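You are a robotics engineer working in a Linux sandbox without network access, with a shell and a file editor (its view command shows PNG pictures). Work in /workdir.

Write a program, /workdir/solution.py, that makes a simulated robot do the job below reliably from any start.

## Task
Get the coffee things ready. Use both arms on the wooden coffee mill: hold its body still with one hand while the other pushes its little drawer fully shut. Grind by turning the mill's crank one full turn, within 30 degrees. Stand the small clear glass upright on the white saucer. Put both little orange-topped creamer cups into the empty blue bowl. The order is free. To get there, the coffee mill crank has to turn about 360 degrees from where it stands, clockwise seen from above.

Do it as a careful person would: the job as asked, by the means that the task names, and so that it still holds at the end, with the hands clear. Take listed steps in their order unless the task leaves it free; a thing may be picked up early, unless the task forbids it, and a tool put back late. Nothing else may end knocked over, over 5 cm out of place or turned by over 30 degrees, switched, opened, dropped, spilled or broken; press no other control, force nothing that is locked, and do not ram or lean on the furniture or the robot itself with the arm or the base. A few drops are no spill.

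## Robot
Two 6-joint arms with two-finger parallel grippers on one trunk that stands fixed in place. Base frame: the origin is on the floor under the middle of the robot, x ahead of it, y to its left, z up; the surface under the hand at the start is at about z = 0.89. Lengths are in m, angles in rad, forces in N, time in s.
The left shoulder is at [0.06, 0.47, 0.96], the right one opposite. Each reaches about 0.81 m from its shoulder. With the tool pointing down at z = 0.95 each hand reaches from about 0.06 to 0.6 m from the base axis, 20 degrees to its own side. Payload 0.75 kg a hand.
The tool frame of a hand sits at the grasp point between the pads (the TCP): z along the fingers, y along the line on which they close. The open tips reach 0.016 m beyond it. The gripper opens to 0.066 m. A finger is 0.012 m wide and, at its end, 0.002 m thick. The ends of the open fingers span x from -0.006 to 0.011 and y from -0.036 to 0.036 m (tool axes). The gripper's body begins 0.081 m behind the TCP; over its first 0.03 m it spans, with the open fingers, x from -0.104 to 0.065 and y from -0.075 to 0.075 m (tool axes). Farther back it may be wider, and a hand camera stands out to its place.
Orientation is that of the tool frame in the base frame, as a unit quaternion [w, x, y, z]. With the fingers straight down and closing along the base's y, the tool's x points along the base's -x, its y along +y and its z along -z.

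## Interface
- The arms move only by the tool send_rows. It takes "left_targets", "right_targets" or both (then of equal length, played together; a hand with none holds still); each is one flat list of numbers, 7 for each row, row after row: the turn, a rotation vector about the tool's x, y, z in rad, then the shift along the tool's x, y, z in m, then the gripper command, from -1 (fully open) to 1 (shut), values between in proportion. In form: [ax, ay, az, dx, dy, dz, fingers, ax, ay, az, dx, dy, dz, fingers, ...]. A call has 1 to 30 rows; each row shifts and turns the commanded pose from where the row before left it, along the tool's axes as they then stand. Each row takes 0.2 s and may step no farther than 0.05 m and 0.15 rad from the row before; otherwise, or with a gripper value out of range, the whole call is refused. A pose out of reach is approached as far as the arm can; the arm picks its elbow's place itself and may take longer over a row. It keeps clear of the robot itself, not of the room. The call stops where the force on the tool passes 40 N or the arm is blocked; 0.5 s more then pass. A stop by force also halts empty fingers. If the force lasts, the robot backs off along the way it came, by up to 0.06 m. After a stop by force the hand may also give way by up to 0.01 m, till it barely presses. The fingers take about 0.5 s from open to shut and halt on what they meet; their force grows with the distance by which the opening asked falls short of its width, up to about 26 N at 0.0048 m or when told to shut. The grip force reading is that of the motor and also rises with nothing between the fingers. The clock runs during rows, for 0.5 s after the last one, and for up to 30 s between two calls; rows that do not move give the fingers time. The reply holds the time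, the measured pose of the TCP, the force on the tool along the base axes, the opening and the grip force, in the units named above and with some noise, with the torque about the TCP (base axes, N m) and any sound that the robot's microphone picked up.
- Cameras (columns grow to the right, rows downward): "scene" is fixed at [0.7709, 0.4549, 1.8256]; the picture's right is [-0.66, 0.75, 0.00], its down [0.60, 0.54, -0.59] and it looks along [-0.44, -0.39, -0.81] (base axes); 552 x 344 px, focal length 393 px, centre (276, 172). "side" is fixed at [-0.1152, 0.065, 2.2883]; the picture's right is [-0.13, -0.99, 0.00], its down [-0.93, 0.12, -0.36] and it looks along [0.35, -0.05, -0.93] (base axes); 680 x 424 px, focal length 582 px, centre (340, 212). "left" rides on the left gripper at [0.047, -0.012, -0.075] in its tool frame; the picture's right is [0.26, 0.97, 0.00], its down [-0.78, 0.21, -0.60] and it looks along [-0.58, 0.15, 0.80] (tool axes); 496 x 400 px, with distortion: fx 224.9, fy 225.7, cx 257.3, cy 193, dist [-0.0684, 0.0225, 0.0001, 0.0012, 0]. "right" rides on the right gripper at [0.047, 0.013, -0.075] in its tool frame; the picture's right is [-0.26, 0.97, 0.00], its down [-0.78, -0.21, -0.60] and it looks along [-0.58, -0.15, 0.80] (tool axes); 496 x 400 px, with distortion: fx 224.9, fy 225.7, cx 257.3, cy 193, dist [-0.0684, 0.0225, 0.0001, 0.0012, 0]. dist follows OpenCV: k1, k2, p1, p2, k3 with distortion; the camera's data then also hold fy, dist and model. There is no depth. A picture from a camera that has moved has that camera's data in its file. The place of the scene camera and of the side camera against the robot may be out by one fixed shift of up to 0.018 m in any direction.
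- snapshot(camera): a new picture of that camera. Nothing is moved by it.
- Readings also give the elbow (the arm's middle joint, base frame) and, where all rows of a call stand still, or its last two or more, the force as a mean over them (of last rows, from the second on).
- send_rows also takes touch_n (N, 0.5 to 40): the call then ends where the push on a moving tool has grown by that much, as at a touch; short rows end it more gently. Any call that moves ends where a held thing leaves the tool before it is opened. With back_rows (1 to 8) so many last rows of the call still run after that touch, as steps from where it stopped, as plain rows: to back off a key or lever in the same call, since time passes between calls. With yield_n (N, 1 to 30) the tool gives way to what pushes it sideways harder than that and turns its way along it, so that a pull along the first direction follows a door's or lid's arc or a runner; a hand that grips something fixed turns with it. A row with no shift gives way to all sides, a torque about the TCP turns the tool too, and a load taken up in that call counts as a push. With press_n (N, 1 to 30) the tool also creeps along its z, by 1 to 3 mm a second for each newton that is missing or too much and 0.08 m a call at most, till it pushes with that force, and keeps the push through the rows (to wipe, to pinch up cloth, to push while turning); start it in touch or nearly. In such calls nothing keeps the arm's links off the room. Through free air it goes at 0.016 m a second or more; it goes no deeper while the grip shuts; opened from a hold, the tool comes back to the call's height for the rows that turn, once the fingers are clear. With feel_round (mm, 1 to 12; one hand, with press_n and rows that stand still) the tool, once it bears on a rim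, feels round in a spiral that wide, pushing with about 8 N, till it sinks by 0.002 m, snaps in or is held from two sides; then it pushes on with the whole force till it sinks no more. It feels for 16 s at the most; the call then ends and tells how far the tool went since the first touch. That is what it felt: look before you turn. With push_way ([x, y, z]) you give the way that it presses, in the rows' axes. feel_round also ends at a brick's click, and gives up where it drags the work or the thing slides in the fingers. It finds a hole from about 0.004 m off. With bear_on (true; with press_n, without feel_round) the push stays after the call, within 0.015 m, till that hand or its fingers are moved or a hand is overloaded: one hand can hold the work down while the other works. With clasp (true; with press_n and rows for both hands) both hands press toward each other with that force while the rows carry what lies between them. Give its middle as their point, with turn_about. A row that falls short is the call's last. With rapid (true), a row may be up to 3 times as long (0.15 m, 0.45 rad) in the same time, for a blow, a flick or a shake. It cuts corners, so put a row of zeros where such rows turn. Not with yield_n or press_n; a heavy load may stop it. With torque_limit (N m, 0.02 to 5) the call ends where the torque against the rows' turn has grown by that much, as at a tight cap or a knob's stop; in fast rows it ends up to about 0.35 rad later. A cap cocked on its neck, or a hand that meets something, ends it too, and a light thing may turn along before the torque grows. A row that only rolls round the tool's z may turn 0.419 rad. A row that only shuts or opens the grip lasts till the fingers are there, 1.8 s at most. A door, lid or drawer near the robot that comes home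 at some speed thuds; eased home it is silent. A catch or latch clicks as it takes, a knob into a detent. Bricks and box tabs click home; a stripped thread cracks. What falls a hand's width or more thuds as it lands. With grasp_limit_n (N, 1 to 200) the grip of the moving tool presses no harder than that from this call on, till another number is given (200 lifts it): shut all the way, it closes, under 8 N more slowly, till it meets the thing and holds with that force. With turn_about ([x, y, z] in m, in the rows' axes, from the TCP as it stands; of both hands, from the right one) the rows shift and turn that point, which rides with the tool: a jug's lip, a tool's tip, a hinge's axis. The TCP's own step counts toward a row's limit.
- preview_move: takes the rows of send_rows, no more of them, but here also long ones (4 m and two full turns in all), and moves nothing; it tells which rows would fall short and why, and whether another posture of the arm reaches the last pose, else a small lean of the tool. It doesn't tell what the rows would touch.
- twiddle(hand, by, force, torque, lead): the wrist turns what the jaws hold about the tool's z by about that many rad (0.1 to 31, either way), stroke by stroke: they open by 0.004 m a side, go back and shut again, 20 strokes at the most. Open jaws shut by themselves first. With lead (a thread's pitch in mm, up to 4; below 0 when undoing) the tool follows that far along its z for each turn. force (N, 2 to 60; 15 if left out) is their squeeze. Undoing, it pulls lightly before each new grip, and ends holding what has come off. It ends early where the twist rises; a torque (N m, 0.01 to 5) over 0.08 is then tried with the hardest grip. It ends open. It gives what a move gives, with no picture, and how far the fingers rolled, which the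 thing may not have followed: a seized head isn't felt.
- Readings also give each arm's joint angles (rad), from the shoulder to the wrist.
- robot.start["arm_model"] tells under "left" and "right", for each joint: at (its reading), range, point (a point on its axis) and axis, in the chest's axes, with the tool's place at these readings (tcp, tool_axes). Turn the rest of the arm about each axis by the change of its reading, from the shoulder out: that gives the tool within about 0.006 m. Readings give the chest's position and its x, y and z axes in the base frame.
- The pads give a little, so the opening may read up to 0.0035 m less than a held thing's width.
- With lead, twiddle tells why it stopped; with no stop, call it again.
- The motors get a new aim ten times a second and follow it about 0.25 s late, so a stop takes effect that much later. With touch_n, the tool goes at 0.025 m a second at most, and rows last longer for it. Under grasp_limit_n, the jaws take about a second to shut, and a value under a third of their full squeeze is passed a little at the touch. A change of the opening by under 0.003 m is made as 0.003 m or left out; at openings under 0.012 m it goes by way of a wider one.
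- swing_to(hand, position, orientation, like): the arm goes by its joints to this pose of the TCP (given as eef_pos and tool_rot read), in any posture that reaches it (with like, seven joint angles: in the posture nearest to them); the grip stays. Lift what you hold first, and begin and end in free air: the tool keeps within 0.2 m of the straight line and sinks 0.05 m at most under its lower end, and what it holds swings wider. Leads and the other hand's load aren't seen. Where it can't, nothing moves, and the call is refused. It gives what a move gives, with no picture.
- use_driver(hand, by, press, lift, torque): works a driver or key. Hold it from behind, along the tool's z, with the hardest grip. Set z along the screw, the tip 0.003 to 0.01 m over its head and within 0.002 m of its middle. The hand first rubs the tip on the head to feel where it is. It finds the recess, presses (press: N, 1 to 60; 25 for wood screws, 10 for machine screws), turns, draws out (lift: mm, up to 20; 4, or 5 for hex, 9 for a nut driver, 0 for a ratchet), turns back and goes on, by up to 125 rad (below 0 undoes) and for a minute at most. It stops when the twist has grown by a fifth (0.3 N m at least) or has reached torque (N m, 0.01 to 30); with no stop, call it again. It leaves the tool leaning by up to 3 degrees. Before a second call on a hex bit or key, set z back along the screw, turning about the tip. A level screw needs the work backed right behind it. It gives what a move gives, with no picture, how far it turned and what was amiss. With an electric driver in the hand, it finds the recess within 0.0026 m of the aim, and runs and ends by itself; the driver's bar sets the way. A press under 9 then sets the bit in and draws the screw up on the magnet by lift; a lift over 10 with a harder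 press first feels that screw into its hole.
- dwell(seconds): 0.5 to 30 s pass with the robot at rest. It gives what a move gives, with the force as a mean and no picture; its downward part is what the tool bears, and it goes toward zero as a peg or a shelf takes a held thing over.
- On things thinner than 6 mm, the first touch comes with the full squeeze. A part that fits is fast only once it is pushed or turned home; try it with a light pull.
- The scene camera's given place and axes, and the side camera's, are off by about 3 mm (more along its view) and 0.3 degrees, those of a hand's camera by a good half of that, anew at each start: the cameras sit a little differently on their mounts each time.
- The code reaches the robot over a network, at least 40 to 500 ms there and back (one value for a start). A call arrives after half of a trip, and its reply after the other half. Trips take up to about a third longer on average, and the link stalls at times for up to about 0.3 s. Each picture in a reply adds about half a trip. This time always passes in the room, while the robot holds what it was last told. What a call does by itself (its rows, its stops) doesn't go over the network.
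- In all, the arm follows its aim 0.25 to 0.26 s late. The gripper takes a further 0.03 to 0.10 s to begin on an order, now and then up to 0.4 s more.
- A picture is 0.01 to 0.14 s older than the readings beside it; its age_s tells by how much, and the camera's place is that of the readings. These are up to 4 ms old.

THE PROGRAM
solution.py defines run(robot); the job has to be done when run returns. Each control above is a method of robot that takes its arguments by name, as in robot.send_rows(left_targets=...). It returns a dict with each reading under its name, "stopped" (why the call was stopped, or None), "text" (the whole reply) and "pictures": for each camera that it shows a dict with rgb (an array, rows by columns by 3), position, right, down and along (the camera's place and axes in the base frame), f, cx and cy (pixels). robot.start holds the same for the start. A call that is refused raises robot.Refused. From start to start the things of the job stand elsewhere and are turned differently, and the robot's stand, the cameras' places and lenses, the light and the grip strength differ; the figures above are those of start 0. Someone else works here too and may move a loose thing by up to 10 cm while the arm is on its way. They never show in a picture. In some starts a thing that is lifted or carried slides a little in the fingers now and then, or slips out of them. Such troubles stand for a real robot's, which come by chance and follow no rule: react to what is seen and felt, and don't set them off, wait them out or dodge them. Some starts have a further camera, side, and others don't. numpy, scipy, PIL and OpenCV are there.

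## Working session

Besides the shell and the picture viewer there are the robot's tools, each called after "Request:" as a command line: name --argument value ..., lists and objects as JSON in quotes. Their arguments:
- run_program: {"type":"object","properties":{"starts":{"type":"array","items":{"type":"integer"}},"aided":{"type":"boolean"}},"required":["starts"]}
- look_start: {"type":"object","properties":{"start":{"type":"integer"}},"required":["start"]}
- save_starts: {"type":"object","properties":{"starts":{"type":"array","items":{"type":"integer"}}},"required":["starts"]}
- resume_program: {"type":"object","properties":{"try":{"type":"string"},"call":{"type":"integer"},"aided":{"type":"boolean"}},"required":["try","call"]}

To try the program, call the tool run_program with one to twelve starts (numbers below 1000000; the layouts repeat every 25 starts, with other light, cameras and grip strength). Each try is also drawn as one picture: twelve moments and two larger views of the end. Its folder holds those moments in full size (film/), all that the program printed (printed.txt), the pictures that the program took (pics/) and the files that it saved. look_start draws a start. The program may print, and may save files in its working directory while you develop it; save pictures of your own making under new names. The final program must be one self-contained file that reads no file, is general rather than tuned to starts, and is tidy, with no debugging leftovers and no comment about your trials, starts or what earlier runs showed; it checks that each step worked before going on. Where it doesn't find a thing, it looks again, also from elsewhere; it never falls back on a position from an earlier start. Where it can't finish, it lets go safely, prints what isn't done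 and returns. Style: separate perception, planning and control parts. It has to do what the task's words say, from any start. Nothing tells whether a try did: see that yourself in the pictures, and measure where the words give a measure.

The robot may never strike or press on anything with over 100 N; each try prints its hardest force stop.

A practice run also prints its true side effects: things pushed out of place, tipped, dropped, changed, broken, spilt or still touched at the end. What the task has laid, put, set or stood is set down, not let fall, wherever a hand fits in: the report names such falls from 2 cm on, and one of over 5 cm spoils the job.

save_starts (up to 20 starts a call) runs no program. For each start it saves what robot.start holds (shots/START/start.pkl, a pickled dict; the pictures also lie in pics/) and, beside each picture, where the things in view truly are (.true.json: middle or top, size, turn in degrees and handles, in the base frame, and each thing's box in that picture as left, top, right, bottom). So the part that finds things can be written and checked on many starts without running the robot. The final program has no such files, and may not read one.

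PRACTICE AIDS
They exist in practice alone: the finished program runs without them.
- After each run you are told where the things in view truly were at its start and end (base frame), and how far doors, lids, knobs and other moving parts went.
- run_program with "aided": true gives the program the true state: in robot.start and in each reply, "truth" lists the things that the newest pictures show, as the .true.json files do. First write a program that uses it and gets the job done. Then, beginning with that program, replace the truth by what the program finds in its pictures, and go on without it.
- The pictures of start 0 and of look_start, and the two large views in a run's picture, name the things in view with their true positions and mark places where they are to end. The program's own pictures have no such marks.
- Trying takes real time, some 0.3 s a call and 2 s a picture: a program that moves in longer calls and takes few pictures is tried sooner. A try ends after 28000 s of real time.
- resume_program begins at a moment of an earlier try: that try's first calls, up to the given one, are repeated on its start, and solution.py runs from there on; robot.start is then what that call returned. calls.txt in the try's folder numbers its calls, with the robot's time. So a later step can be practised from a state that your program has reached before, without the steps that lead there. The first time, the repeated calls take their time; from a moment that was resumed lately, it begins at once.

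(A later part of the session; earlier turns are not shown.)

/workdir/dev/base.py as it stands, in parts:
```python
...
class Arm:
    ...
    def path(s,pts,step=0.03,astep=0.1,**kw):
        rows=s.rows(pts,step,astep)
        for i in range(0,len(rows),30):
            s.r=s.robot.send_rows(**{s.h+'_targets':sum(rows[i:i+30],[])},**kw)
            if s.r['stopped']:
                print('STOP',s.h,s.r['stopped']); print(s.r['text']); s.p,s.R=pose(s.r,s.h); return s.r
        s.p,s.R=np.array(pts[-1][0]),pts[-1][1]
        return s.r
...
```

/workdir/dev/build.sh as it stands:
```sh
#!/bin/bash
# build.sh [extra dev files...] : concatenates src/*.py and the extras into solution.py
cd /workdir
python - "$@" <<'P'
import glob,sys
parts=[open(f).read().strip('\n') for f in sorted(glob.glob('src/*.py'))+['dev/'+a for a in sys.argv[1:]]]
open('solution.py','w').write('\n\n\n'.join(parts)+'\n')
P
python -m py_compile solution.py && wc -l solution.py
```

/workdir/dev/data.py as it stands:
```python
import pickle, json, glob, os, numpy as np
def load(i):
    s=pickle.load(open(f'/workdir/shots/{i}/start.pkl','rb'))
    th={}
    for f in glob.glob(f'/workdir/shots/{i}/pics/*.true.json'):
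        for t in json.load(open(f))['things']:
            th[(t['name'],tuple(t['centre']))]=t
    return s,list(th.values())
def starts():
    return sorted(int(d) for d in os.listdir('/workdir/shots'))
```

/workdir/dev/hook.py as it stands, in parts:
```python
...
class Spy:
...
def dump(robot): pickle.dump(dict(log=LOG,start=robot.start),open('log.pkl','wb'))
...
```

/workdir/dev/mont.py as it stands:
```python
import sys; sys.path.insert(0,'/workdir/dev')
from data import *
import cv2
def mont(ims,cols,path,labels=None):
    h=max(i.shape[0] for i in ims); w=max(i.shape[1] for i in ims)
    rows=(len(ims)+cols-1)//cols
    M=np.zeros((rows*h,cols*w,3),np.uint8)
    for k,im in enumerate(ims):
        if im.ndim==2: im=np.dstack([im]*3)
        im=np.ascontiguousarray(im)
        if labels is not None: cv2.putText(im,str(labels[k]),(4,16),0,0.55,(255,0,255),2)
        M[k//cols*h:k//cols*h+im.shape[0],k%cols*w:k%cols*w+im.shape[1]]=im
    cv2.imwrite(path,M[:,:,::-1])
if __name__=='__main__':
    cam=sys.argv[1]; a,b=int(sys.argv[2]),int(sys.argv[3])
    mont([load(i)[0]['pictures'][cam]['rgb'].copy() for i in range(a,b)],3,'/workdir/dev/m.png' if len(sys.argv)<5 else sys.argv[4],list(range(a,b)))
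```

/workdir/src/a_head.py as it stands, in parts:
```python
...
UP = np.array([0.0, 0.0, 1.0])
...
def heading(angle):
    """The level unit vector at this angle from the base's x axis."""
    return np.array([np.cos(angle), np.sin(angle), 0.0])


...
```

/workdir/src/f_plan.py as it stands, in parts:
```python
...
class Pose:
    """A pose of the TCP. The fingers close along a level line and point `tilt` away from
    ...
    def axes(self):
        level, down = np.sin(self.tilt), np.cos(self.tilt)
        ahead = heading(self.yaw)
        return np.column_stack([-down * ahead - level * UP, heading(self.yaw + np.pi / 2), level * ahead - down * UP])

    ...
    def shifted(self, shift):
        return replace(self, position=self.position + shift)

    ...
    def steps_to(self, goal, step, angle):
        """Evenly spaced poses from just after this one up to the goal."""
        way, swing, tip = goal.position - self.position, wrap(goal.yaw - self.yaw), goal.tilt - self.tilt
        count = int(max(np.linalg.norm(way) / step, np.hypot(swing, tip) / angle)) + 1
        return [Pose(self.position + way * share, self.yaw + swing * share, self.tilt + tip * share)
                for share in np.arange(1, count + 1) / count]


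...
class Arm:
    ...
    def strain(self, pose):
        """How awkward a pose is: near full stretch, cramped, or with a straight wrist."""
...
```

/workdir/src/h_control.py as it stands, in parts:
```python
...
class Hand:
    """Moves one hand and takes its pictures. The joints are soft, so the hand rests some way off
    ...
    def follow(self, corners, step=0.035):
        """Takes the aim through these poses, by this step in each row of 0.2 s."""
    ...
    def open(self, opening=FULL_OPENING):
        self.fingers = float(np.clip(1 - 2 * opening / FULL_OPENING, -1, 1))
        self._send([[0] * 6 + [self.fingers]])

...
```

Request:
run_program --starts '[4,3]' --aided true

```text
start 4: the program ran to its end; ended at 92 s after 78 calls; force stops 0; side effects: none; picture: runs/009_start4/film.png
truly, at the start (base frame, m): hand coffee mill middle [0.45, -0.038, 0.981], turned -150.0 degrees; coffee mill drawer middle [0.416, 0.021, 0.924], slid to 0.06 (shut 0.0, open 0.08); coffee mill crank middle [0.4, -0.067, 1.103], turned to -0.0 degrees (shut 0.0, open 360.0); small glass middle [0.308, -0.35, 0.935], turned -39.0 degrees; saucer middle [0.519, -0.232, 0.902], turned 1.0 degrees; creamer cup middle [0.426, 0.354, 0.911], turned -39.0 degrees; cereal bowl middle [0.601, 0.189, 0.92], turned -163.0 degrees; creamer cup middle [0.342, 0.283, 0.911], turned -150.0 degrees; basting brush middle [0.565, -0.486, 0.897], turned 90.0 degrees; oil dish middle [0.565, -0.66, 0.908], turned 90.0 degrees
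truly, at the end (base frame, m): hand coffee mill middle [0.45, -0.038, 0.981], turned -150.0 degrees; coffee mill drawer middle [0.416, 0.021, 0.924], slid to 0.06 (shut 0.0, open 0.08); coffee mill crank middle [0.4, -0.067, 1.103], turned to -0.0 degrees (shut 0.0, open 360.0); small glass middle [0.308, -0.35, 0.935], turned -39.0 degrees; saucer middle [0.519, -0.232, 0.902], turned 1.0 degrees; creamer cup middle [0.607, 0.169, 0.918], turned -65.0 degrees; cereal bowl middle [0.593, 0.18, 0.92], turned -170.0 degrees; creamer cup middle [0.574, 0.198, 0.927], turned -156.0 degrees; coffee mill hopper middle [0.45, -0.038, 1.011], turned 90.0 degrees; thermometer button middle [0.77, 0.306, 0.912], slid to -0.0 (shut 0.0, open 0.004); probe thermometer middle [0.77, 0.388, 0.899], turned 90.0 degrees; basting brush middle [0.565, -0.486, 0.897], turned 90.0 degrees; oil dish middle [0.565, -0.66, 0.908], turned 90.0 degrees; kitchen scale tare button middle [0.884, 0.005, 0.909], slid to -0.0 (shut 0.0, open 0.002)
truly, parts that move: coffee mill drawer slides from 0 (shut) to 80 (open) mm: 60 at the start, 60 to 60 on the way, 60 at the end; coffee mill crank turns from 0 (shut) to 360 (open) degrees: -0 at the start, -0 to -0 on the way, -0 at the end; thermometer button slides from 0 (shut) to 4 (open) mm: -0 at the start, -0 to -0 on the way, -0 at the end; kitchen scale tare button slides from 0 (shut) to 2 (open) mm: -0 at the start, -0 to -0 on the way, -0 at the end
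 down left t 70.0 p [0.5775 0.2011 0.9604] lag [ 0.1 -0.6  3.8] F [3.7, -2.7, 6.1] w 0.0435 8.0
   step left t 71.0 p [0.5775 0.2015 0.957 ] lag [ 0.1 -0.2  3.4] F [3.8, -2.2, 5.9] w 0.0435 7.9
   step left t 72.0 p [0.5776 0.2013 0.9542] lag [ 0.2 -0.4  3.6] F [2.9, -1.3, 7.6] w 0.0435 8.0
   step left t 73.0 p [0.5778 0.2014 0.9512] lag [ 0.4 -0.3  3.6] F [3.2, -2.5, 7.3] w 0.0435 8.7
   step left t 74.0 p [0.5778 0.2017 0.9486] lag [0.4 0.  4. ] F [3.0, -1.8, 7.3] w 0.0435 7.9
   step left t 75.0 p [0.5778 0.2015 0.9452] lag [ 0.4 -0.2  3.6] F [3.8, -1.8, 6.5] w 0.0435 8.3
   step left t 76.0 p [0.5781 0.2013 0.9438] lag [ 0.7 -0.4  5.2] F [3.7, -1.8, 7.9] w 0.0435 7.9
   step left t 76.9 p [0.5784 0.2015 0.9418] lag [ 1.  -0.2  6.2] F [4.9, -3.0, 7.7] w 0.0435 8.0
   step left t 77.9 p [0.5783 0.2015 0.9393] lag [ 0.9 -0.2  6.7] F [3.7, -2.6, 8.7] w 0.0435 8.2
   step left t 78.8 p [0.5794 0.2013 0.938 ] lag [ 2.  -0.4  8.4] F [4.2, -2.6, 9.6] w 0.0435 8.2
   step left t 79.9 p [0.5795 0.2017 0.9367] lag [ 2.1  0.  10.1] F [-2.1, 1.8, 7.7] w 0.0435 8.2
   step left t 81.0 p [0.5796 0.2018 0.9342] lag [ 2.2  0.1 10.6] F [2.9, -2.5, 10.4] w 0.0435 8.0
   step left t 81.9 p [0.5801 0.202  0.9325] lag [ 2.7  0.3 11.9] F [5.8, -1.5, 11.5] w 0.0435 7.9
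   step left t 82.8 p [0.5801 0.202  0.9296] lag [ 2.7  0.3 12. ] F [4.4, -2.0, 12.0] w 0.0435 8.2
   step left t 83.8 p [0.5812 0.2018 0.9288] lag [ 3.8  0.1 14.2] F [6.2, -2.1, 10.9] w 0.0435 8.2
   step left t 84.8 p [0.5811 0.2026 0.9247] lag [ 3.7  0.9 13.1] F [4.8, -1.4, 10.3] w 0.0429 6.1
   step left t 85.8 p [0.5806 0.2033 0.9215] lag [ 3.2  1.6 12.9] F [7.1, -2.0, 11.5] w 0.0418 7.5
[{'centre': [0.611, 0.176, 0.94], 'yaw': -54.0, 'tilt': 7, 'foot_top_z': [0.916, 0.965]}, {'centre': [0.572, 0.196, 0.926], 'yaw': -143.0, 'tilt': 10, 'foot_top_z': [0.899, 0.954]}] [{'centre': [0.591, 0.187, 0.929], 'yaw': -162.0, 'tilt': 21, 'foot_top_z': [0.866, 0.992]}]
[{'centre': [0.608, 0.179, 0.931], 'yaw': -56.0, 'tilt': 13, 'foot_top_z': [0.903, 0.96]}, {'centre': [0.569, 0.201, 0.927], 'yaw': -145.0, 'tilt': 36, 'foot_top_z': [0.893, 0.961]}]
   back left t 90.4 p [0.5558 0.22   0.9994] lag [  3.6  -0.1 -19.2] F [21.1, -10.6, 1.8] w 0.0618 0.1
[{'centre': [0.607, 0.169, 0.918], 'yaw': -65.0, 'tilt': 4, 'foot_top_z': [0.895, 0.942]}, {'centre': [0.574, 0.198, 0.927], 'yaw': -156.0, 'tilt': 24, 'foot_top_z': [0.894, 0.959]}] [{'centre': [0.593, 0.18, 0.92], 'yaw': -170.0, 'tilt': 0, 'foot_top_z': [0.89, 0.949]}]

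start 3: the program crashed; ended at 48 s after 35 calls; force stops 1, the hardest at 40 N; side effects: cereal bowl was pushed out of place; cereal bowl is still touched; picture: runs/009_start3/film.png
truly, at the start (base frame, m): hand coffee mill middle [0.556, 0.05, 0.981], turned -150.0 degrees; coffee mill drawer middle [0.522, 0.109, 0.924], slid to 0.06 (shut 0.0, open 0.08); coffee mill crank middle [0.506, 0.021, 1.103], turned to -0.0 degrees (shut 0.0, open 360.0); small glass middle [0.345, -0.152, 0.935], turned 170.0 degrees; saucer middle [0.56, -0.215, 0.902], turned -162.0 degrees; creamer cup middle [0.536, 0.297, 0.911], turned 1.0 degrees; cereal bowl middle [0.757, 0.234, 0.92], turned 171.0 degrees; creamer cup middle [0.464, 0.237, 0.911], turned 168.0 degrees; basting brush middle [0.565, -0.436, 0.897], turned 90.0 degrees; oil dish middle [0.565, -0.61, 0.908], turned 90.0 degrees
truly, at the end (base frame, m): hand coffee mill middle [0.556, 0.05, 0.981], turned -150.0 degrees; coffee mill drawer middle [0.522, 0.109, 0.924], slid to 0.06 (shut 0.0, open 0.08); coffee mill crank middle [0.506, 0.021, 1.103], turned to -0.0 degrees (shut 0.0, open 360.0); small glass middle [0.345, -0.152, 0.935], turned 170.0 degrees; saucer middle [0.56, -0.215, 0.902], turned -162.0 degrees; creamer cup middle [0.496, 0.345, 0.911], turned -6.0 degrees; cereal bowl middle [0.636, 0.278, 0.982], turned 177.0 degrees; creamer cup middle [0.465, 0.234, 0.911], turned 165.0 degrees; thermometer button middle [0.77, 0.356, 0.912], slid to -0.0 (shut 0.0, open 0.004); probe thermometer middle [0.77, 0.438, 0.899], turned 90.0 degrees; coffee mill hopper middle [0.556, 0.05, 1.011], turned 90.0 degrees; kitchen scale tare button middle [0.884, 0.055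, 0.909], slid to -0.0 (shut 0.0, open 0.002); kitchen scale middle [0.97, 0.11, 0.899], turned -90.0 degrees; mixing bowl middle [0.99, 0.38, 0.933], turned 90.0 degrees; basting brush middle [0.565, -0.436, 0.897], turned 90.0 degrees; oil dish middle [0.565, -0.61, 0.908], turned 90.0 degrees
truly, parts that move: coffee mill drawer slides from 0 (shut) to 80 (open) mm: 60 at the start, 60 to 60 on the way, 60 at the end; coffee mill crank turns from 0 (shut) to 360 (open) degrees: -0 at the start, -0 to -0 on the way, -0 at the end; thermometer button slides from 0 (shut) to 4 (open) mm: -0 at the start, -0 to -0 on the way, -0 at the end; kitchen scale tare button slides from 0 (shut) to 2 (open) mm: -0 at the start, -0 to -0 on the way, -0 at the end
ag [ -0.7  -1.  -13.8] F [19.9, -7.3, 2.6] w 0.0 14.6
   step left t 33.4 p [0.7694 0.23   0.9261] lag [ -0.7  -0.7 -14.5] F [6.8, -3.6, 3.0] w 0.0 14.9
   step left t 34.3 p [0.7702 0.2299 0.9259] lag [  0.1  -0.8 -11.7] F [27.8, -9.2, 6.3] w 0.0 15.1
   step left t 35.2 p [0.7702 0.2299 0.9241] lag [  0.1  -0.8 -10.5] F [29.1, -10.5, 5.8] w 0.0 14.9
   step left t 36.2 p [0.7706 0.2297 0.9246] lag [ 0.5 -1.  -7. ] F [25.3, -8.1, 6.7] w 0.0 15.5
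[{'centre': [0.594, 0.298, 0.911], 'yaw': -6.0, 'tilt': 0, 'foot_top_z': [0.89, 0.932]}, {'centre': [0.465, 0.234, 0.911], 'yaw': 165.0, 'tilt': 0, 'foot_top_z': [0.89, 0.932]}] [{'centre': [0.76, 0.234, 0.92], 'yaw': 173.0, 'tilt': 0, 'foot_top_z': [0.89, 0.95]}]
[{'centre': [0.594, 0.298, 0.911], 'yaw': -6.0, 'tilt': 0, 'foot_top_z': [0.89, 0.932]}, {'centre': [0.465, 0.234, 0.911], 'yaw': 165.0, 'tilt': 0, 'foot_top_z': [0.89, 0.932]}]
   back left t 45.0 p [0.7097 0.2476 0.9663] lag [  0.8  -1.4 -40.5] F [29.9, -10.4, -2.9] w 0.0512 0.1
[{'centre': [0.594, 0.298, 0.911], 'yaw': -6.0, 'tilt': 0, 'foot_top_z': [0.89, 0.932]}, {'centre': [0.465, 0.234, 0.911], 'yaw': 165.0, 'tilt': 0, 'foot_top_z': [0.89, 0.932]}] [{'centre': [0.69, 0.262, 0.942], 'yaw': 174.0, 'tilt': 11, 'foot_top_z': [0.893, 0.99]}]
   !! stopped 35 stopped in row 3 (left hand): the force on the tool passed its limit at 40 N (the readings are from after the stop); the commanded pose is now the measured one
Traceback (most recent call last):
  File "solution.py", line 857, in run
    h.travel([viewpoint(cup+.042*UP,yaw,.35,.17)]); h.picture()
    ~~~~~~~~^^^^^^^^^^^^^^^^^^^^^^^^^^^^^^^^^^^^^^
  File "solution.py", line 778, in travel
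    self.follow([pose.shifted(self.arm.sag(pose) * UP) for pose in corners], step)
    ~~~~~~~~~~~^^^^^^^^^^^^^^^^^^^^^^^^^^^^^^^^^^^^^^^^^^^^^^^^^^^^^^^^^^^^^^^^^^^
  File "solution.py", line 774, in follow
    self._send(rows[first:first + 30])
    ~~~~~~~~~~^^^^^^^^^^^^^^^^^^^^^^^^
  File "solution.py", line 760, in _send
    raise Setback(f"the {self.side} hand was stopped: {reply['stopped']}")
<run_path>.Setback: the left hand was stopped: stopped in row 3 (left hand): the force on the tool passed its limit at 40 N (the readings are from after the stop); the commanded pose is now the measured one
```

```bash
cd /workdir; ls runs src; cut -c1-260 runs/009_start4/printed.txt | grep -v '   step' | head -50; echo; cut -c1-260 runs/009_start3/printed.txt | head -22; sed -n 9,27p runs/009_start4/printed.txt | cut -c1-130
```

```text
runs:
003_start0
004_start0
005_start0
006_start4
007_start4
009_start3
009_start4

src:
a_head.py
b_shapes.py
c_view.py
d_match.py
e_find.py
f_plan.py
h_control.py
bowl [0.601 0.189 0.89 ] cups [array([0.426, 0.354, 0.89 ]), array([0.342, 0.283, 0.89 ])]
   at cup left t 10.4 p [0.4262 0.354  0.9191] lag [ 0.7 -0.5  4.4] F [-0.7, 1.0, 6.7] w 0.0659 0.1
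   grip left t 13.2 p [0.4266 0.3547 0.9175] lag [1.1 0.2 2.8] F [2.6, -1.7, 5.2] w 0.0459 8.3
[{'centre': [0.423, 0.347, 0.911], 'yaw': -39.0, 'tilt': 1, 'foot_top_z': [0.89, 0.932]}, {'centre': [0.342, 0.283, 0.911], 'yaw': -150.0, 'tilt': 0, 'foot_top_z': [0.89, 0.932]}]
   lifted left t 15.4 p [0.4252 0.3561 0.9912] lag [ -0.8   2.1 -13.9] F [1.6, -0.4, -10.0] w 0.0456 7.8
[{'centre': [0.422, 0.352, 0.985], 'yaw': -37.0, 'tilt': 2, 'foot_top_z': [0.963, 1.007]}, {'centre': [0.342, 0.283, 0.911], 'yaw': -150.0, 'tilt': 0, 'foot_top_z': [0.89, 0.932]}]
   pre left t 18.1 p [0.536  0.226  1.0107] lag [-0.2  3.4 -2.1] F [-17.4, 10.2, -7.0] w 0.044 8.0
   over left t 20.5 p [0.6205 0.1804 1.0161] lag [-0.2  1.6 -3.2] F [-28.6, 14.0, -9.6] w 0.044 8.8
   down left t 22.6 p [0.6252 0.1775 0.9655] lag [ 0.2  0.9 -8.5] F [16.5, -8.1, 5.8] w 0.044 8.0
   down left t 23.6 p [0.6254 0.1776 0.9569] lag [  0.7   2.  -10.6] F [17.3, -8.7, 6.0] w 0.044 8.2
[{'centre': [0.616, 0.171, 0.923], 'yaw': -47.0, 'tilt': 13, 'foot_top_z': [0.895, 0.952]}, {'centre': [0.342, 0.283, 0.911], 'yaw': -150.0, 'tilt': 0, 'foot_top_z': [0.89, 0.932]}] [{'centre': [0.603, 0.183, 0.924], 'yaw': -160.0, 'tilt': 8, 'foot_top_z': [0.
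[{'centre': [0.619, 0.17, 0.922], 'yaw': -45.0, 'tilt': 11, 'foot_top_z': [0.897, 0.948]}, {'centre': [0.342, 0.283, 0.911], 'yaw': -150.0, 'tilt': 0, 'foot_top_z': [0.89, 0.932]}]
   back left t 44.6 p [0.6009 0.1943 0.9954] lag [  2.9  -0.6 -26.6] F [20.9, -11.3, 1.1] w 0.0624 0.0
[{'centre': [0.618, 0.173, 0.921], 'yaw': -44.0, 'tilt': 16, 'foot_top_z': [0.893, 0.95]}, {'centre': [0.342, 0.283, 0.911], 'yaw': -150.0, 'tilt': 0, 'foot_top_z': [0.89, 0.932]}] [{'centre': [0.603, 0.183, 0.92], 'yaw': -164.0, 'tilt': 0, 'foot_top_z': [0.89
   at cup left t 56.8 p [0.3414 0.2822 0.9196] lag [ 0.5 -0.1  4.6] F [1.1, -1.0, 8.4] w 0.0624 0.2
   grip left t 59.4 p [0.3425 0.2833 0.9181] lag [1.6 1.  3.1] F [-4.3, 3.3, 1.9] w 0.0456 8.7
[{'centre': [0.618, 0.173, 0.921], 'yaw': -44.0, 'tilt': 16, 'foot_top_z': [0.893, 0.95]}, {'centre': [0.337, 0.277, 0.911], 'yaw': -152.0, 'tilt': 1, 'foot_top_z': [0.89, 0.933]}]
   lifted left t 61.4 p [0.3415 0.2855 0.9918] lag [ -0.5   2.5 -11.5] F [1.0, -1.3, -10.8] w 0.0446 5.3
[{'centre': [0.618, 0.173, 0.921], 'yaw': -44.0, 'tilt': 16, 'foot_top_z': [0.893, 0.95]}, {'centre': [0.338, 0.283, 0.989], 'yaw': -151.0, 'tilt': 4, 'foot_top_z': [0.965, 1.012]}]
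   pre left t 64.1 p [0.4856 0.2484 1.0083] lag [-2.7  0.9 -1.5] F [-15.4, 7.4, -5.8] w 0.0435 8.2
   over left t 66.4 p [0.5745 0.2024 1.0127] lag [-2.5  1.  -3. ] F [-21.2, 10.2, -7.6] w 0.0435 7.9
   down left t 68.6 p [0.5767 0.2012 0.9764] lag [-0.3 -0.2  2.4] F [3.2, -2.6, 7.6] w 0.0435 7.6
   down left t 70.0 p [0.5775 0.2011 0.9604] lag [ 0.1 -0.6  3.8] F [3.7, -2.7, 6.1] w 0.0435 8.0
[{'centre': [0.611, 0.176, 0.94], 'yaw': -54.0, 'tilt': 7, 'foot_top_z': [0.916, 0.965]}, {'centre': [0.572, 0.196, 0.926], 'yaw': -143.0, 'tilt': 10, 'foot_top_z': [0.899, 0.954]}] [{'centre': [0.591, 0.187, 0.929], 'yaw': -162.0, 'tilt': 21, 'foot_top_z': [0
[{'centre': [0.608, 0.179, 0.931], 'yaw': -56.0, 'tilt': 13, 'foot_top_z': [0.903, 0.96]}, {'centre': [0.569, 0.201, 0.927], 'yaw': -145.0, 'tilt': 36, 'foot_top_z': [0.893, 0.961]}]
   back left t 90.4 p [0.5558 0.22   0.9994] lag [  3.6  -0.1 -19.2] F [21.1, -10.6, 1.8] w 0.0618 0.1
[{'centre': [0.607, 0.169, 0.918], 'yaw': -65.0, 'tilt': 4, 'foot_top_z': [0.895, 0.942]}, {'centre': [0.574, 0.198, 0.927], 'yaw': -156.0, 'tilt': 24, 'foot_top_z': [0.894, 0.959]}] [{'centre': [0.593, 0.18, 0.92], 'yaw': -170.0, 'tilt': 0, 'foot_top_z': [0.8

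bowl [0.757 0.234 0.89 ] cups [array([0.536, 0.297, 0.89 ]), array([0.464, 0.237, 0.89 ])]
   at cup left t 11.1 p [0.5369 0.2978 0.9192] lag [-3.2  2.8 -2.4] F [-11.5, 6.5, 3.5] w 0.0661 0.0
   grip left t 16.3 p [0.5384 0.2964 0.9206] lag [-1.7  1.4 -1. ] F [-7.0, 4.4, 3.2] w 0.0 15.0
[{'centre': [0.594, 0.298, 0.911], 'yaw': -6.0, 'tilt': 0, 'foot_top_z': [0.89, 0.932]}, {'centre': [0.465, 0.234, 0.911], 'yaw': 165.0, 'tilt': 0, 'foot_top_z': [0.89, 0.932]}]
   lifted left t 18.3 p [0.5338 0.2966 0.9904] lag [ -2.2  -0.4 -20.7] F [0.1, -2.0, -9.5] w 0.0 15.3
[{'centre': [0.594, 0.298, 0.911], 'yaw': -6.0, 'tilt': 0, 'foot_top_z': [0.89, 0.932]}, {'centre': [0.465, 0.234, 0.911], 'yaw': 165.0, 'tilt': 0, 'foot_top_z': [0.89, 0.932]}]
   pre left t 20.2 p [0.6695 0.2616 1.0158] lag [-4.1 -0.6 -4.3] F [-19.1, 7.0, -3.2] w 0.0 14.9
   over left t 22.5 p [0.7522 0.2339 1.0206] lag [-2.  -1.  -7.2] F [-31.9, 11.2, -7.0] w 0.0 15.2
   down left t 24.8 p [0.7663 0.2297 0.9684] lag [-1.7 -0.6 -5.6] F [-32.3, 10.6, -2.3] w 0.0 15.0
   down left t 25.9 p [0.7691 0.2293 0.9617] lag [-1.  -1.4 -2.9] F [-15.6, 3.4, 2.2] w 0.0 14.7
   step left t 26.8 p [0.7698 0.2291 0.9574] lag [-0.3 -1.6 -4.2] F [10.6, -4.2, 5.0] w 0.0 15.1
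   step left t 27.8 p [0.7698 0.2293 0.9506] lag [-0.3 -1.4 -8. ] F [14.9, -5.6, 4.2] w 0.0 14.6
   step left t 28.7 p [0.7696 0.2296 0.9454] lag [ -0.5  -1.1 -10.2] F [15.5, -6.8, 4.9] w 0.0 14.6
   step left t 29.6 p [0.7693 0.2295 0.9397] lag [ -0.8  -1.2 -12.9] F [18.6, -6.9, 4.0] w 0.0 14.5
   step left t 30.6 p [0.7688 0.2297 0.9326] lag [ -1.3  -1.  -17. ] F [23.1, -8.0, 1.9] w 0.0 15.3
   step left t 31.5 p [0.7691 0.2298 0.931 ] lag [ -1.   -0.9 -15.6] F [21.3, -7.8, 3.3] w 0.0 15.0
   step left t 32.4 p [0.7694 0.2297 0.9298] lag [ -0.7  -1.  -13.8] F [19.9, -7.3, 2.6] w 0.0 14.6
   step left t 33.4 p [0.7694 0.23   0.9261] lag [ -0.7  -0.7 -14.5] F [6.8, -3.6, 3.0] w 0.0 14.9
   step left t 34.3 p [0.7702 0.2299 0.9259] lag [  0.1  -0.8 -11.7] F [27.8, -9.2, 6.3] w 0.0 15.1
   step left t 35.2 p [0.7702 0.2299 0.9241] lag [  0.1  -0.8 -10.5] F [29.1, -10.5, 5.8] w 0.0 14.9
   step left t 36.2 p [0.7706 0.2297 0.9246] lag [ 0.5 -1.  -7. ] F [25.3, -8.1, 6.7] w 0.0 15.5
[{'centre': [0.594, 0.298, 0.911], 'yaw': -6.0, 'tilt': 0, 'foot_top_z': [0.89, 0.932]}, {'centre': [0.465, 0.234, 0.911], 'yaw': 165.0, 'tilt': 0, 'foot_top_z': [0.89, 0.932]}] [{'centre': [0.76, 0.234, 0.92], 'yaw': 173.0, 'tilt': 0, 'foot_top_z': [0.89, 0.9
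   down left t 22.6 p [0.6252 0.1775 0.9655] lag [ 0.2  0.9 -8.5] F [16.5, -8.1, 5.8] w 0.044 8.0
   down left t 23.6 p [0.6254 0.1776 0.9569] lag [  0.7   2.  -10.6] F [17.3, -8.7, 6.0] w 0.044 8.2
   step left t 24.6 p [0.6254 0.1771 0.9547] lag [ 0.7  1.5 -9.8] F [17.8, -8.3, 5.3] w 0.044 8.6
   step left t 25.6 p [0.6247 0.1772 0.9491] lag [ -0.    1.6 -12.4] F [16.7, -8.5, 4.5] w 0.044 7.9
   step left t 26.5 p [0.6253 0.1771 0.9474] lag [  0.6   1.5 -11.1] F [18.1, -9.4, 5.5] w 0.044 8.8
   step left t 27.5 p [0.6245 0.1775 0.9421] lag [ -0.2   1.9 -13.4] F [18.8, -10.0, 5.3] w 0.044 8.1
   step left t 28.5 p [0.6246 0.1772 0.9403] lag [ -0.1   1.6 -12.2] F [19.4, -10.0, 4.3] w 0.044 8.3
   step left t 29.5 p [0.6247 0.1773 0.9377] lag [ -0.    1.7 -11.8] F [17.9, -8.5, 4.6] w 0.044 8.6
   step left t 30.5 p [0.6245 0.1771 0.9351] lag [ -0.2   1.5 -11.4] F [18.9, -8.8, 5.2] w 0.044 8.1
   step left t 31.6 p [0.6245 0.1772 0.9328] lag [ -0.2   1.6 -10.7] F [20.0, -9.6, 7.8] w 0.044 7.9
   step left t 32.5 p [0.6253 0.177  0.9318] lag [ 0.6  1.4 -8.7] F [21.0, -10.5, 7.5] w 0.044 7.8
   step left t 33.5 p [0.6257 0.177  0.9309] lag [ 1.   1.4 -6.6] F [18.1, -9.3, 7.2] w 0.044 8.2
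   step left t 34.6 p [0.6253 0.1771 0.927 ] lag [ 0.6  1.5 -7.5] F [17.0, -8.5, 6.6] w 0.044 8.0
   step left t 35.6 p [0.6258 0.177  0.9262] lag [ 1.1  1.4 -5.3] F [18.2, -9.1, 9.2] w 0.0437 7.2
   step left t 37.1 p [0.6252 0.1776 0.922 ] lag [ 0.5  2.  -6.5] F [6.7, -3.7, 3.9] w 0.0416 7.0
   step left t 38.1 p [0.6256 0.1774 0.9216] lag [ 0.9  1.8 -3.9] F [16.3, -6.9, 8.0] w 0.0416 7.9
   step left t 39.1 p [0.6258 0.1772 0.9206] lag [ 1.1  1.6 -1.9] F [18.6, -10.3, 10.9] w 0.0416 7.0
   step left t 40.1 p [0.6263 0.177  0.9204] lag [1.6 1.4 0.9] F [20.3, -9.7, 13.5] w 0.0413 6.8
[{'centre': [0.616, 0.171, 0.923], 'yaw': -47.0, 'tilt': 13, 'foot_top_z': [0.895, 0.952]}, {'centre': [0.342, 0.283, 0.911], 'yaw
```

```bash
cd /workdir; python - <<'E'
import sys,glob,cv2; sys.path.insert(0,'dev')
from mont import mont
fs=sorted(glob.glob('runs/009_start4/pics/*left.png'))[1:]+sorted(glob.glob('runs/009_start3/pics/*left.png'))[1:]
mont([cv2.resize(cv2.imread(f)[:,:,::-1],None,fx=.62,fy=.62,interpolation=cv2.INTER_AREA) for f in fs],5,'dev/m.png',[f.split('/')[1][-1]+' '+f.split('/')[-1][:3] for f in fs])
E
```

```text
(no output)
```

View /workdir/dev/m.png

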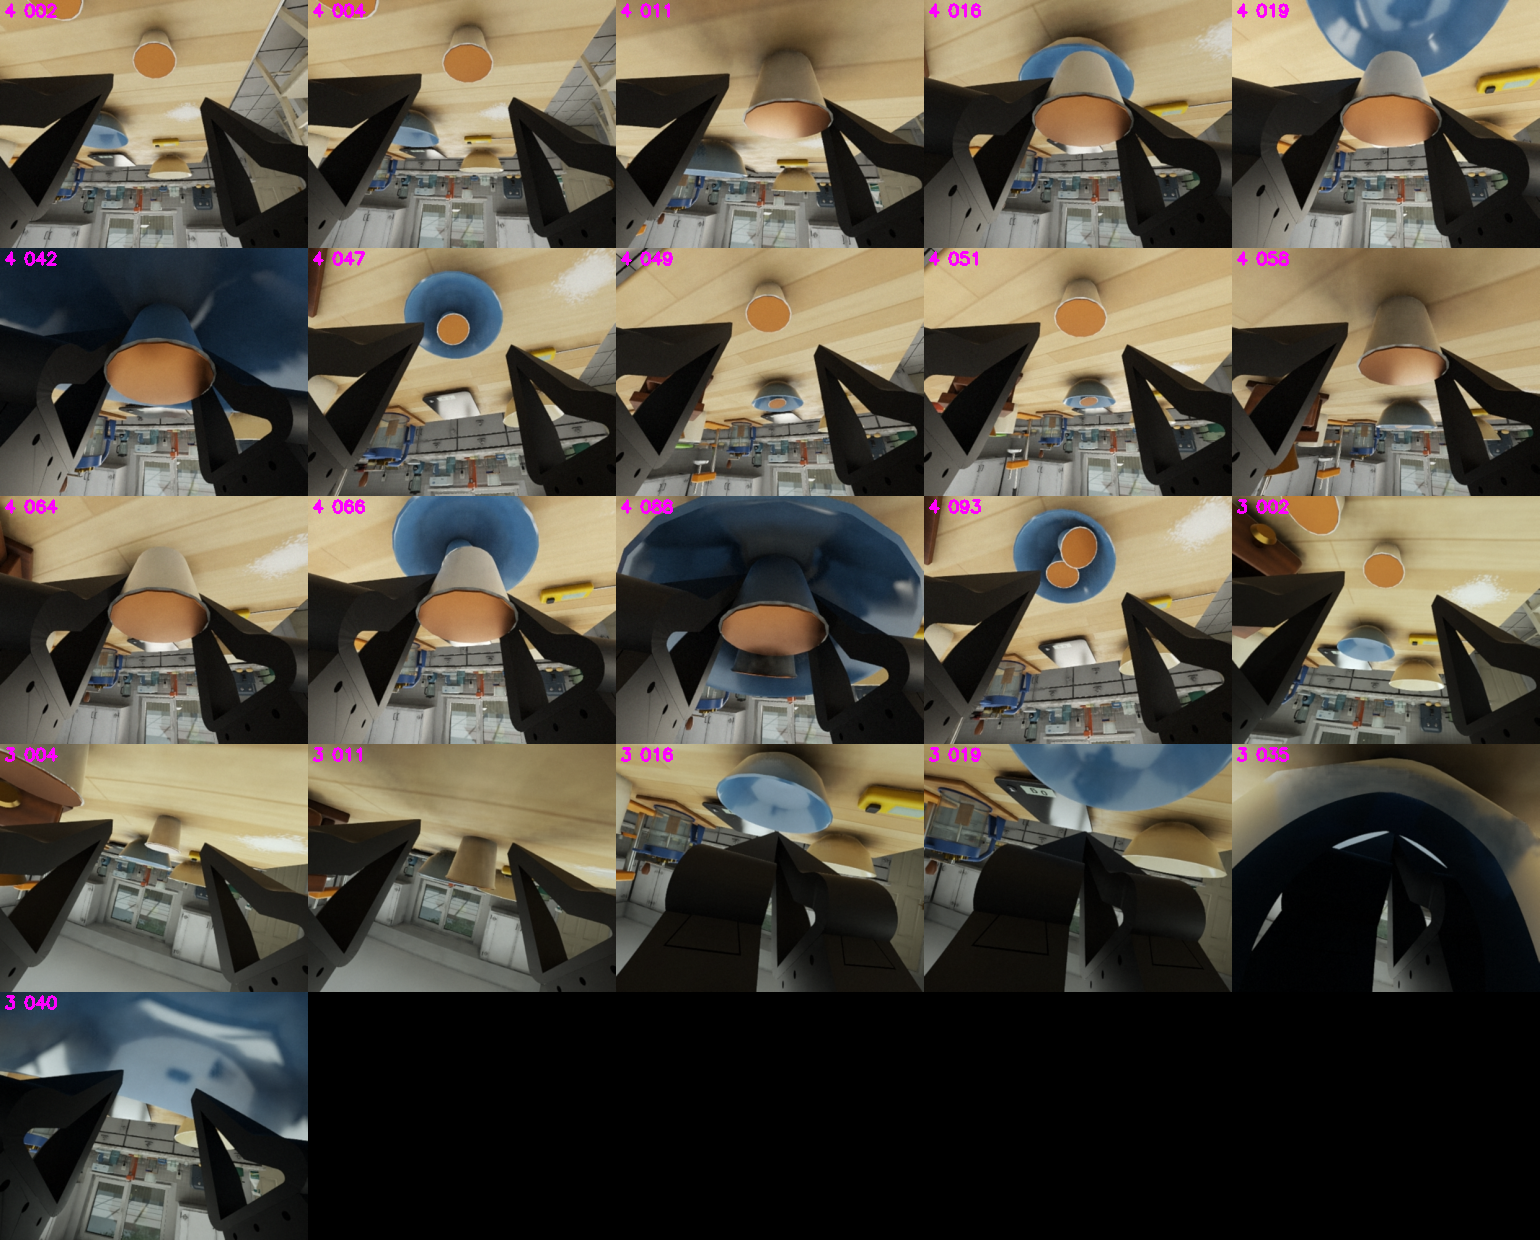

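```bash
cd /workdir
cat > dev/e7.py <<'E'
def run(robot):
    robot=Spy(robot); rng=np.random.default_rng(int(abs(robot.start['pictures']['scene']['position'][0])*1e4)); D=[]
    for side,sg,zmin in (('left',1,.97),('right',-1,1.06)):
        h=Hand(robot,side); n=0
        def rec(path): D.append(dict(side=side,path=[(p.position,p.yaw,p.tilt) for p in path],r=dict(LAST)))
        def go(p,step):
            path=[h.aim]+h.aim.steps_to(p,step,.12); h.follow([p],step); rec(path)
        while n<(22 if side=='left' else 10):
            b=sg*rng.uniform(0,.25); r=rng.uniform(.27,.76)
            p=Pose(h.arm.shoulder*[1,1,0]+r*heading(b)+rng.uniform(zmin,1.15)*UP,b+rng.uniform(-.4,.4),rng.uniform(.2,1.15))
            if h.arm.strain(p)>.5: continue
            n+=1; go(p,.035); go(h.aim,.035)
            for k in range(3):
                d=[UP,-UP,p.axes[:,2],-p.axes[:,2],p.axes[:,1],-p.axes[:,1],heading(b),-heading(b)][rng.integers(8)]*rng.choice([.004,.01,.02])
                for j in range(2):
                    q=h.aim.shifted(d)
                    if h.arm.strain(q)<1 and q.position[2]>zmin-.02: go(q,.008)
    pickle.dump(dict(D=D,start={k:v for k,v in robot.start.items() if k!='pictures'}),open('log.pkl','wb'))
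E
dev/build.sh hook.py e7.py
```

```text
867 solution.py
```

Request:
run_program --starts '[1,8]' --aided true

```text
start 1: the program ran to its end; ended at 311 s after 249 calls; force stops 0; side effects: none; picture: runs/010_start1/film.png
truly, at the start (base frame, m): hand coffee mill middle [0.45, -0.105, 0.981], turned -150.0 degrees; coffee mill drawer middle [0.416, -0.046, 0.924], slid to 0.06 (shut 0.0, open 0.08); coffee mill crank middle [0.4, -0.134, 1.103], turned to -0.0 degrees (shut 0.0, open 360.0); small glass middle [0.318, -0.31, 0.935], turned -58.0 degrees; saucer middle [0.516, -0.325, 0.902], turned -93.0 degrees; creamer cup middle [0.349, 0.271, 0.911], turned -141.0 degrees; cereal bowl middle [0.566, 0.15, 0.92], turned 144.0 degrees; creamer cup middle [0.289, 0.098, 0.911], turned -152.0 degrees; basting brush middle [0.565, -0.536, 0.897], turned 90.0 degrees; coffee mill hopper middle [0.45, -0.105, 1.011], turned 90.0 degrees; oil dish middle [0.565, -0.71, 0.908], turned 90.0 degrees
truly, at the end (base frame, m): hand coffee mill middle [0.45, -0.105, 0.981], turned -150.0 degrees; coffee mill drawer middle [0.416, -0.046, 0.924], slid to 0.06 (shut 0.0, open 0.08); coffee mill crank middle [0.4, -0.134, 1.103], turned to -0.0 degrees (shut 0.0, open 360.0); small glass middle [0.318, -0.31, 0.935], turned -58.0 degrees; saucer middle [0.516, -0.325, 0.902], turned -93.0 degrees; creamer cup middle [0.349, 0.271, 0.911], turned -141.0 degrees; cereal bowl middle [0.566, 0.15, 0.92], turned 144.0 degrees; creamer cup middle [0.289, 0.098, 0.911], turned -152.0 degrees; basting brush middle [0.565, -0.536, 0.897], turned 90.0 degrees; probe thermometer middle [0.77, 0.338, 0.899], turned 90.0 degrees; thermometer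 button middle [0.77, 0.256, 0.912], slid to -0.0 (shut 0.0, open 0.004); oil dish middle [0.565, -0.71, 0.908], turned 90.0 degrees; coffee mill hopper middle [0.45, -0.105, 1.011], turned 90.0 degrees; cream jug middle [0.694, -0.355, 0.955], turned -90.0 degrees; orange half middle [0.72, -0.49, 0.908], turned 90.0 degrees
truly, parts that move: coffee mill drawer slides from 0 (shut) to 80 (open) mm: 60 at the start, 60 to 60 on the way, 60 at the end; coffee mill crank turns from 0 (shut) to 360 (open) degrees: -0 at the start, -0 to -0 on the way, -0 at the end; thermometer button slides from 0 (shut) to 4 (open) mm: -0 at the start, -0 to -0 on the way, -0 at the end; citrus press ram slides from 0 (shut) to 60 (open) mm: 0 at the start, 0 to 0 on the way, 0 at the end

start 8: the program crashed; ended at 216 s after 201 calls; force stops 1, the hardest at 40 N; side effects: none; picture: runs/010_start8/film.png
truly, at the start (base frame, m): hand coffee mill middle [0.45, 0.03, 0.981], turned -150.0 degrees; coffee mill drawer middle [0.416, 0.089, 0.924], slid to 0.06 (shut 0.0, open 0.08); coffee mill crank middle [0.4, 0.001, 1.103], turned to -0.0 degrees (shut 0.0, open 360.0); small glass middle [0.42, -0.229, 0.935], turned -157.0 degrees; saucer middle [0.55, -0.17, 0.902], turned -90.0 degrees; creamer cup middle [0.314, 0.359, 0.911], turned 11.0 degrees; cereal bowl middle [0.607, 0.243, 0.92], turned -152.0 degrees; creamer cup middle [0.295, 0.268, 0.911], turned -121.0 degrees; basting brush middle [0.565, -0.586, 0.897], turned 90.0 degrees
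truly, at the end (base frame, m): hand coffee mill middle [0.45, 0.03, 0.981], turned -150.0 degrees; coffee mill drawer middle [0.416, 0.089, 0.924], slid to 0.06 (shut 0.0, open 0.08); coffee mill crank middle [0.4, 0.001, 1.103], turned to -0.0 degrees (shut 0.0, open 360.0); small glass middle [0.42, -0.229, 0.935], turned -157.0 degrees; saucer middle [0.55, -0.17, 0.902], turned -90.0 degrees; creamer cup middle [0.314, 0.359, 0.911], turned 11.0 degrees; cereal bowl middle [0.607, 0.243, 0.92], turned -152.0 degrees; creamer cup middle [0.295, 0.268, 0.911], turned -121.0 degrees; orange half middle [0.72, -0.54, 0.908], turned 90.0 degrees; orange half middle [0.72, -0.63, 0.908], turned 90.0 degrees; basting brush middle [0.565, -0.586, 0.897], turned 90.0 degrees; citrus press ram middle [0.97, -0.58, 1.127], slid to 0.0 (shut 0.0, open 0.06); oil dish middle [0.565, -0.76, 0.908], turned 90.0 degrees; lever citrus press middle [0.995, -0.58, 1.05], turned -90.0 degrees; cream jug middle [0.694, -0.22, 0.955], turned -90.0 degrees; butter churn crank middle [0.99, -0.366, 1.111], turned to -0.0 degrees (shut 0.0, open 360.0)
truly, parts that move: coffee mill drawer slides from 0 (shut) to 80 (open) mm: 60 at the start, 60 to 60 on the way, 60 at the end; coffee mill crank turns from 0 (shut) to 360 (open) degrees: -0 at the start, -0 to -0 on the way, -0 at the end; thermometer button slides from 0 (shut) to 4 (open) mm: -0 at the start, -0 to -0 on the way, -0 at the end; citrus press ram slides from 0 (shut) to 60 (open) mm: 0 at the start, 0 to 0 on the way, 0 at the end; butter churn crank turns from 0 (shut) to 360 (open) degrees: -0 at the start, -0 to -0 on the way, -0 at the end
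   !! stopped 201 stopped in row 3 (right hand): the force on the tool passed its limit at 40 N (the readings are from after the stop); the commanded pose is now the measured one
Traceback (most recent call last):
  File "solution.py", line 866, in run
    if h.arm.strain(q)<1 and q.position[2]>zmin-.02: go(q,.008)
                                                     ~~^^^^^^^^
  File "solution.py", line 856, in go
    path=[h.aim]+h.aim.steps_to(p,step,.12); h.follow([p],step); rec(path)
                                             ~~~~~~~~^^^^^^^^^^
  File "solution.py", line 774, in follow
    self._send(rows[first:first + 30])
    ~~~~~~~~~~^^^^^^^^^^^^^^^^^^^^^^^^
  File "solution.py", line 760, in _send
    raise Setback(f"the {self.side} hand was stopped: {reply['stopped']}")
<run_path>.Setback: the right hand was stopped: stopped in row 3 (right hand): the force on the tool passed its limit at 40 N (the readings are from after the stop); the commanded pose is now the measured one
```

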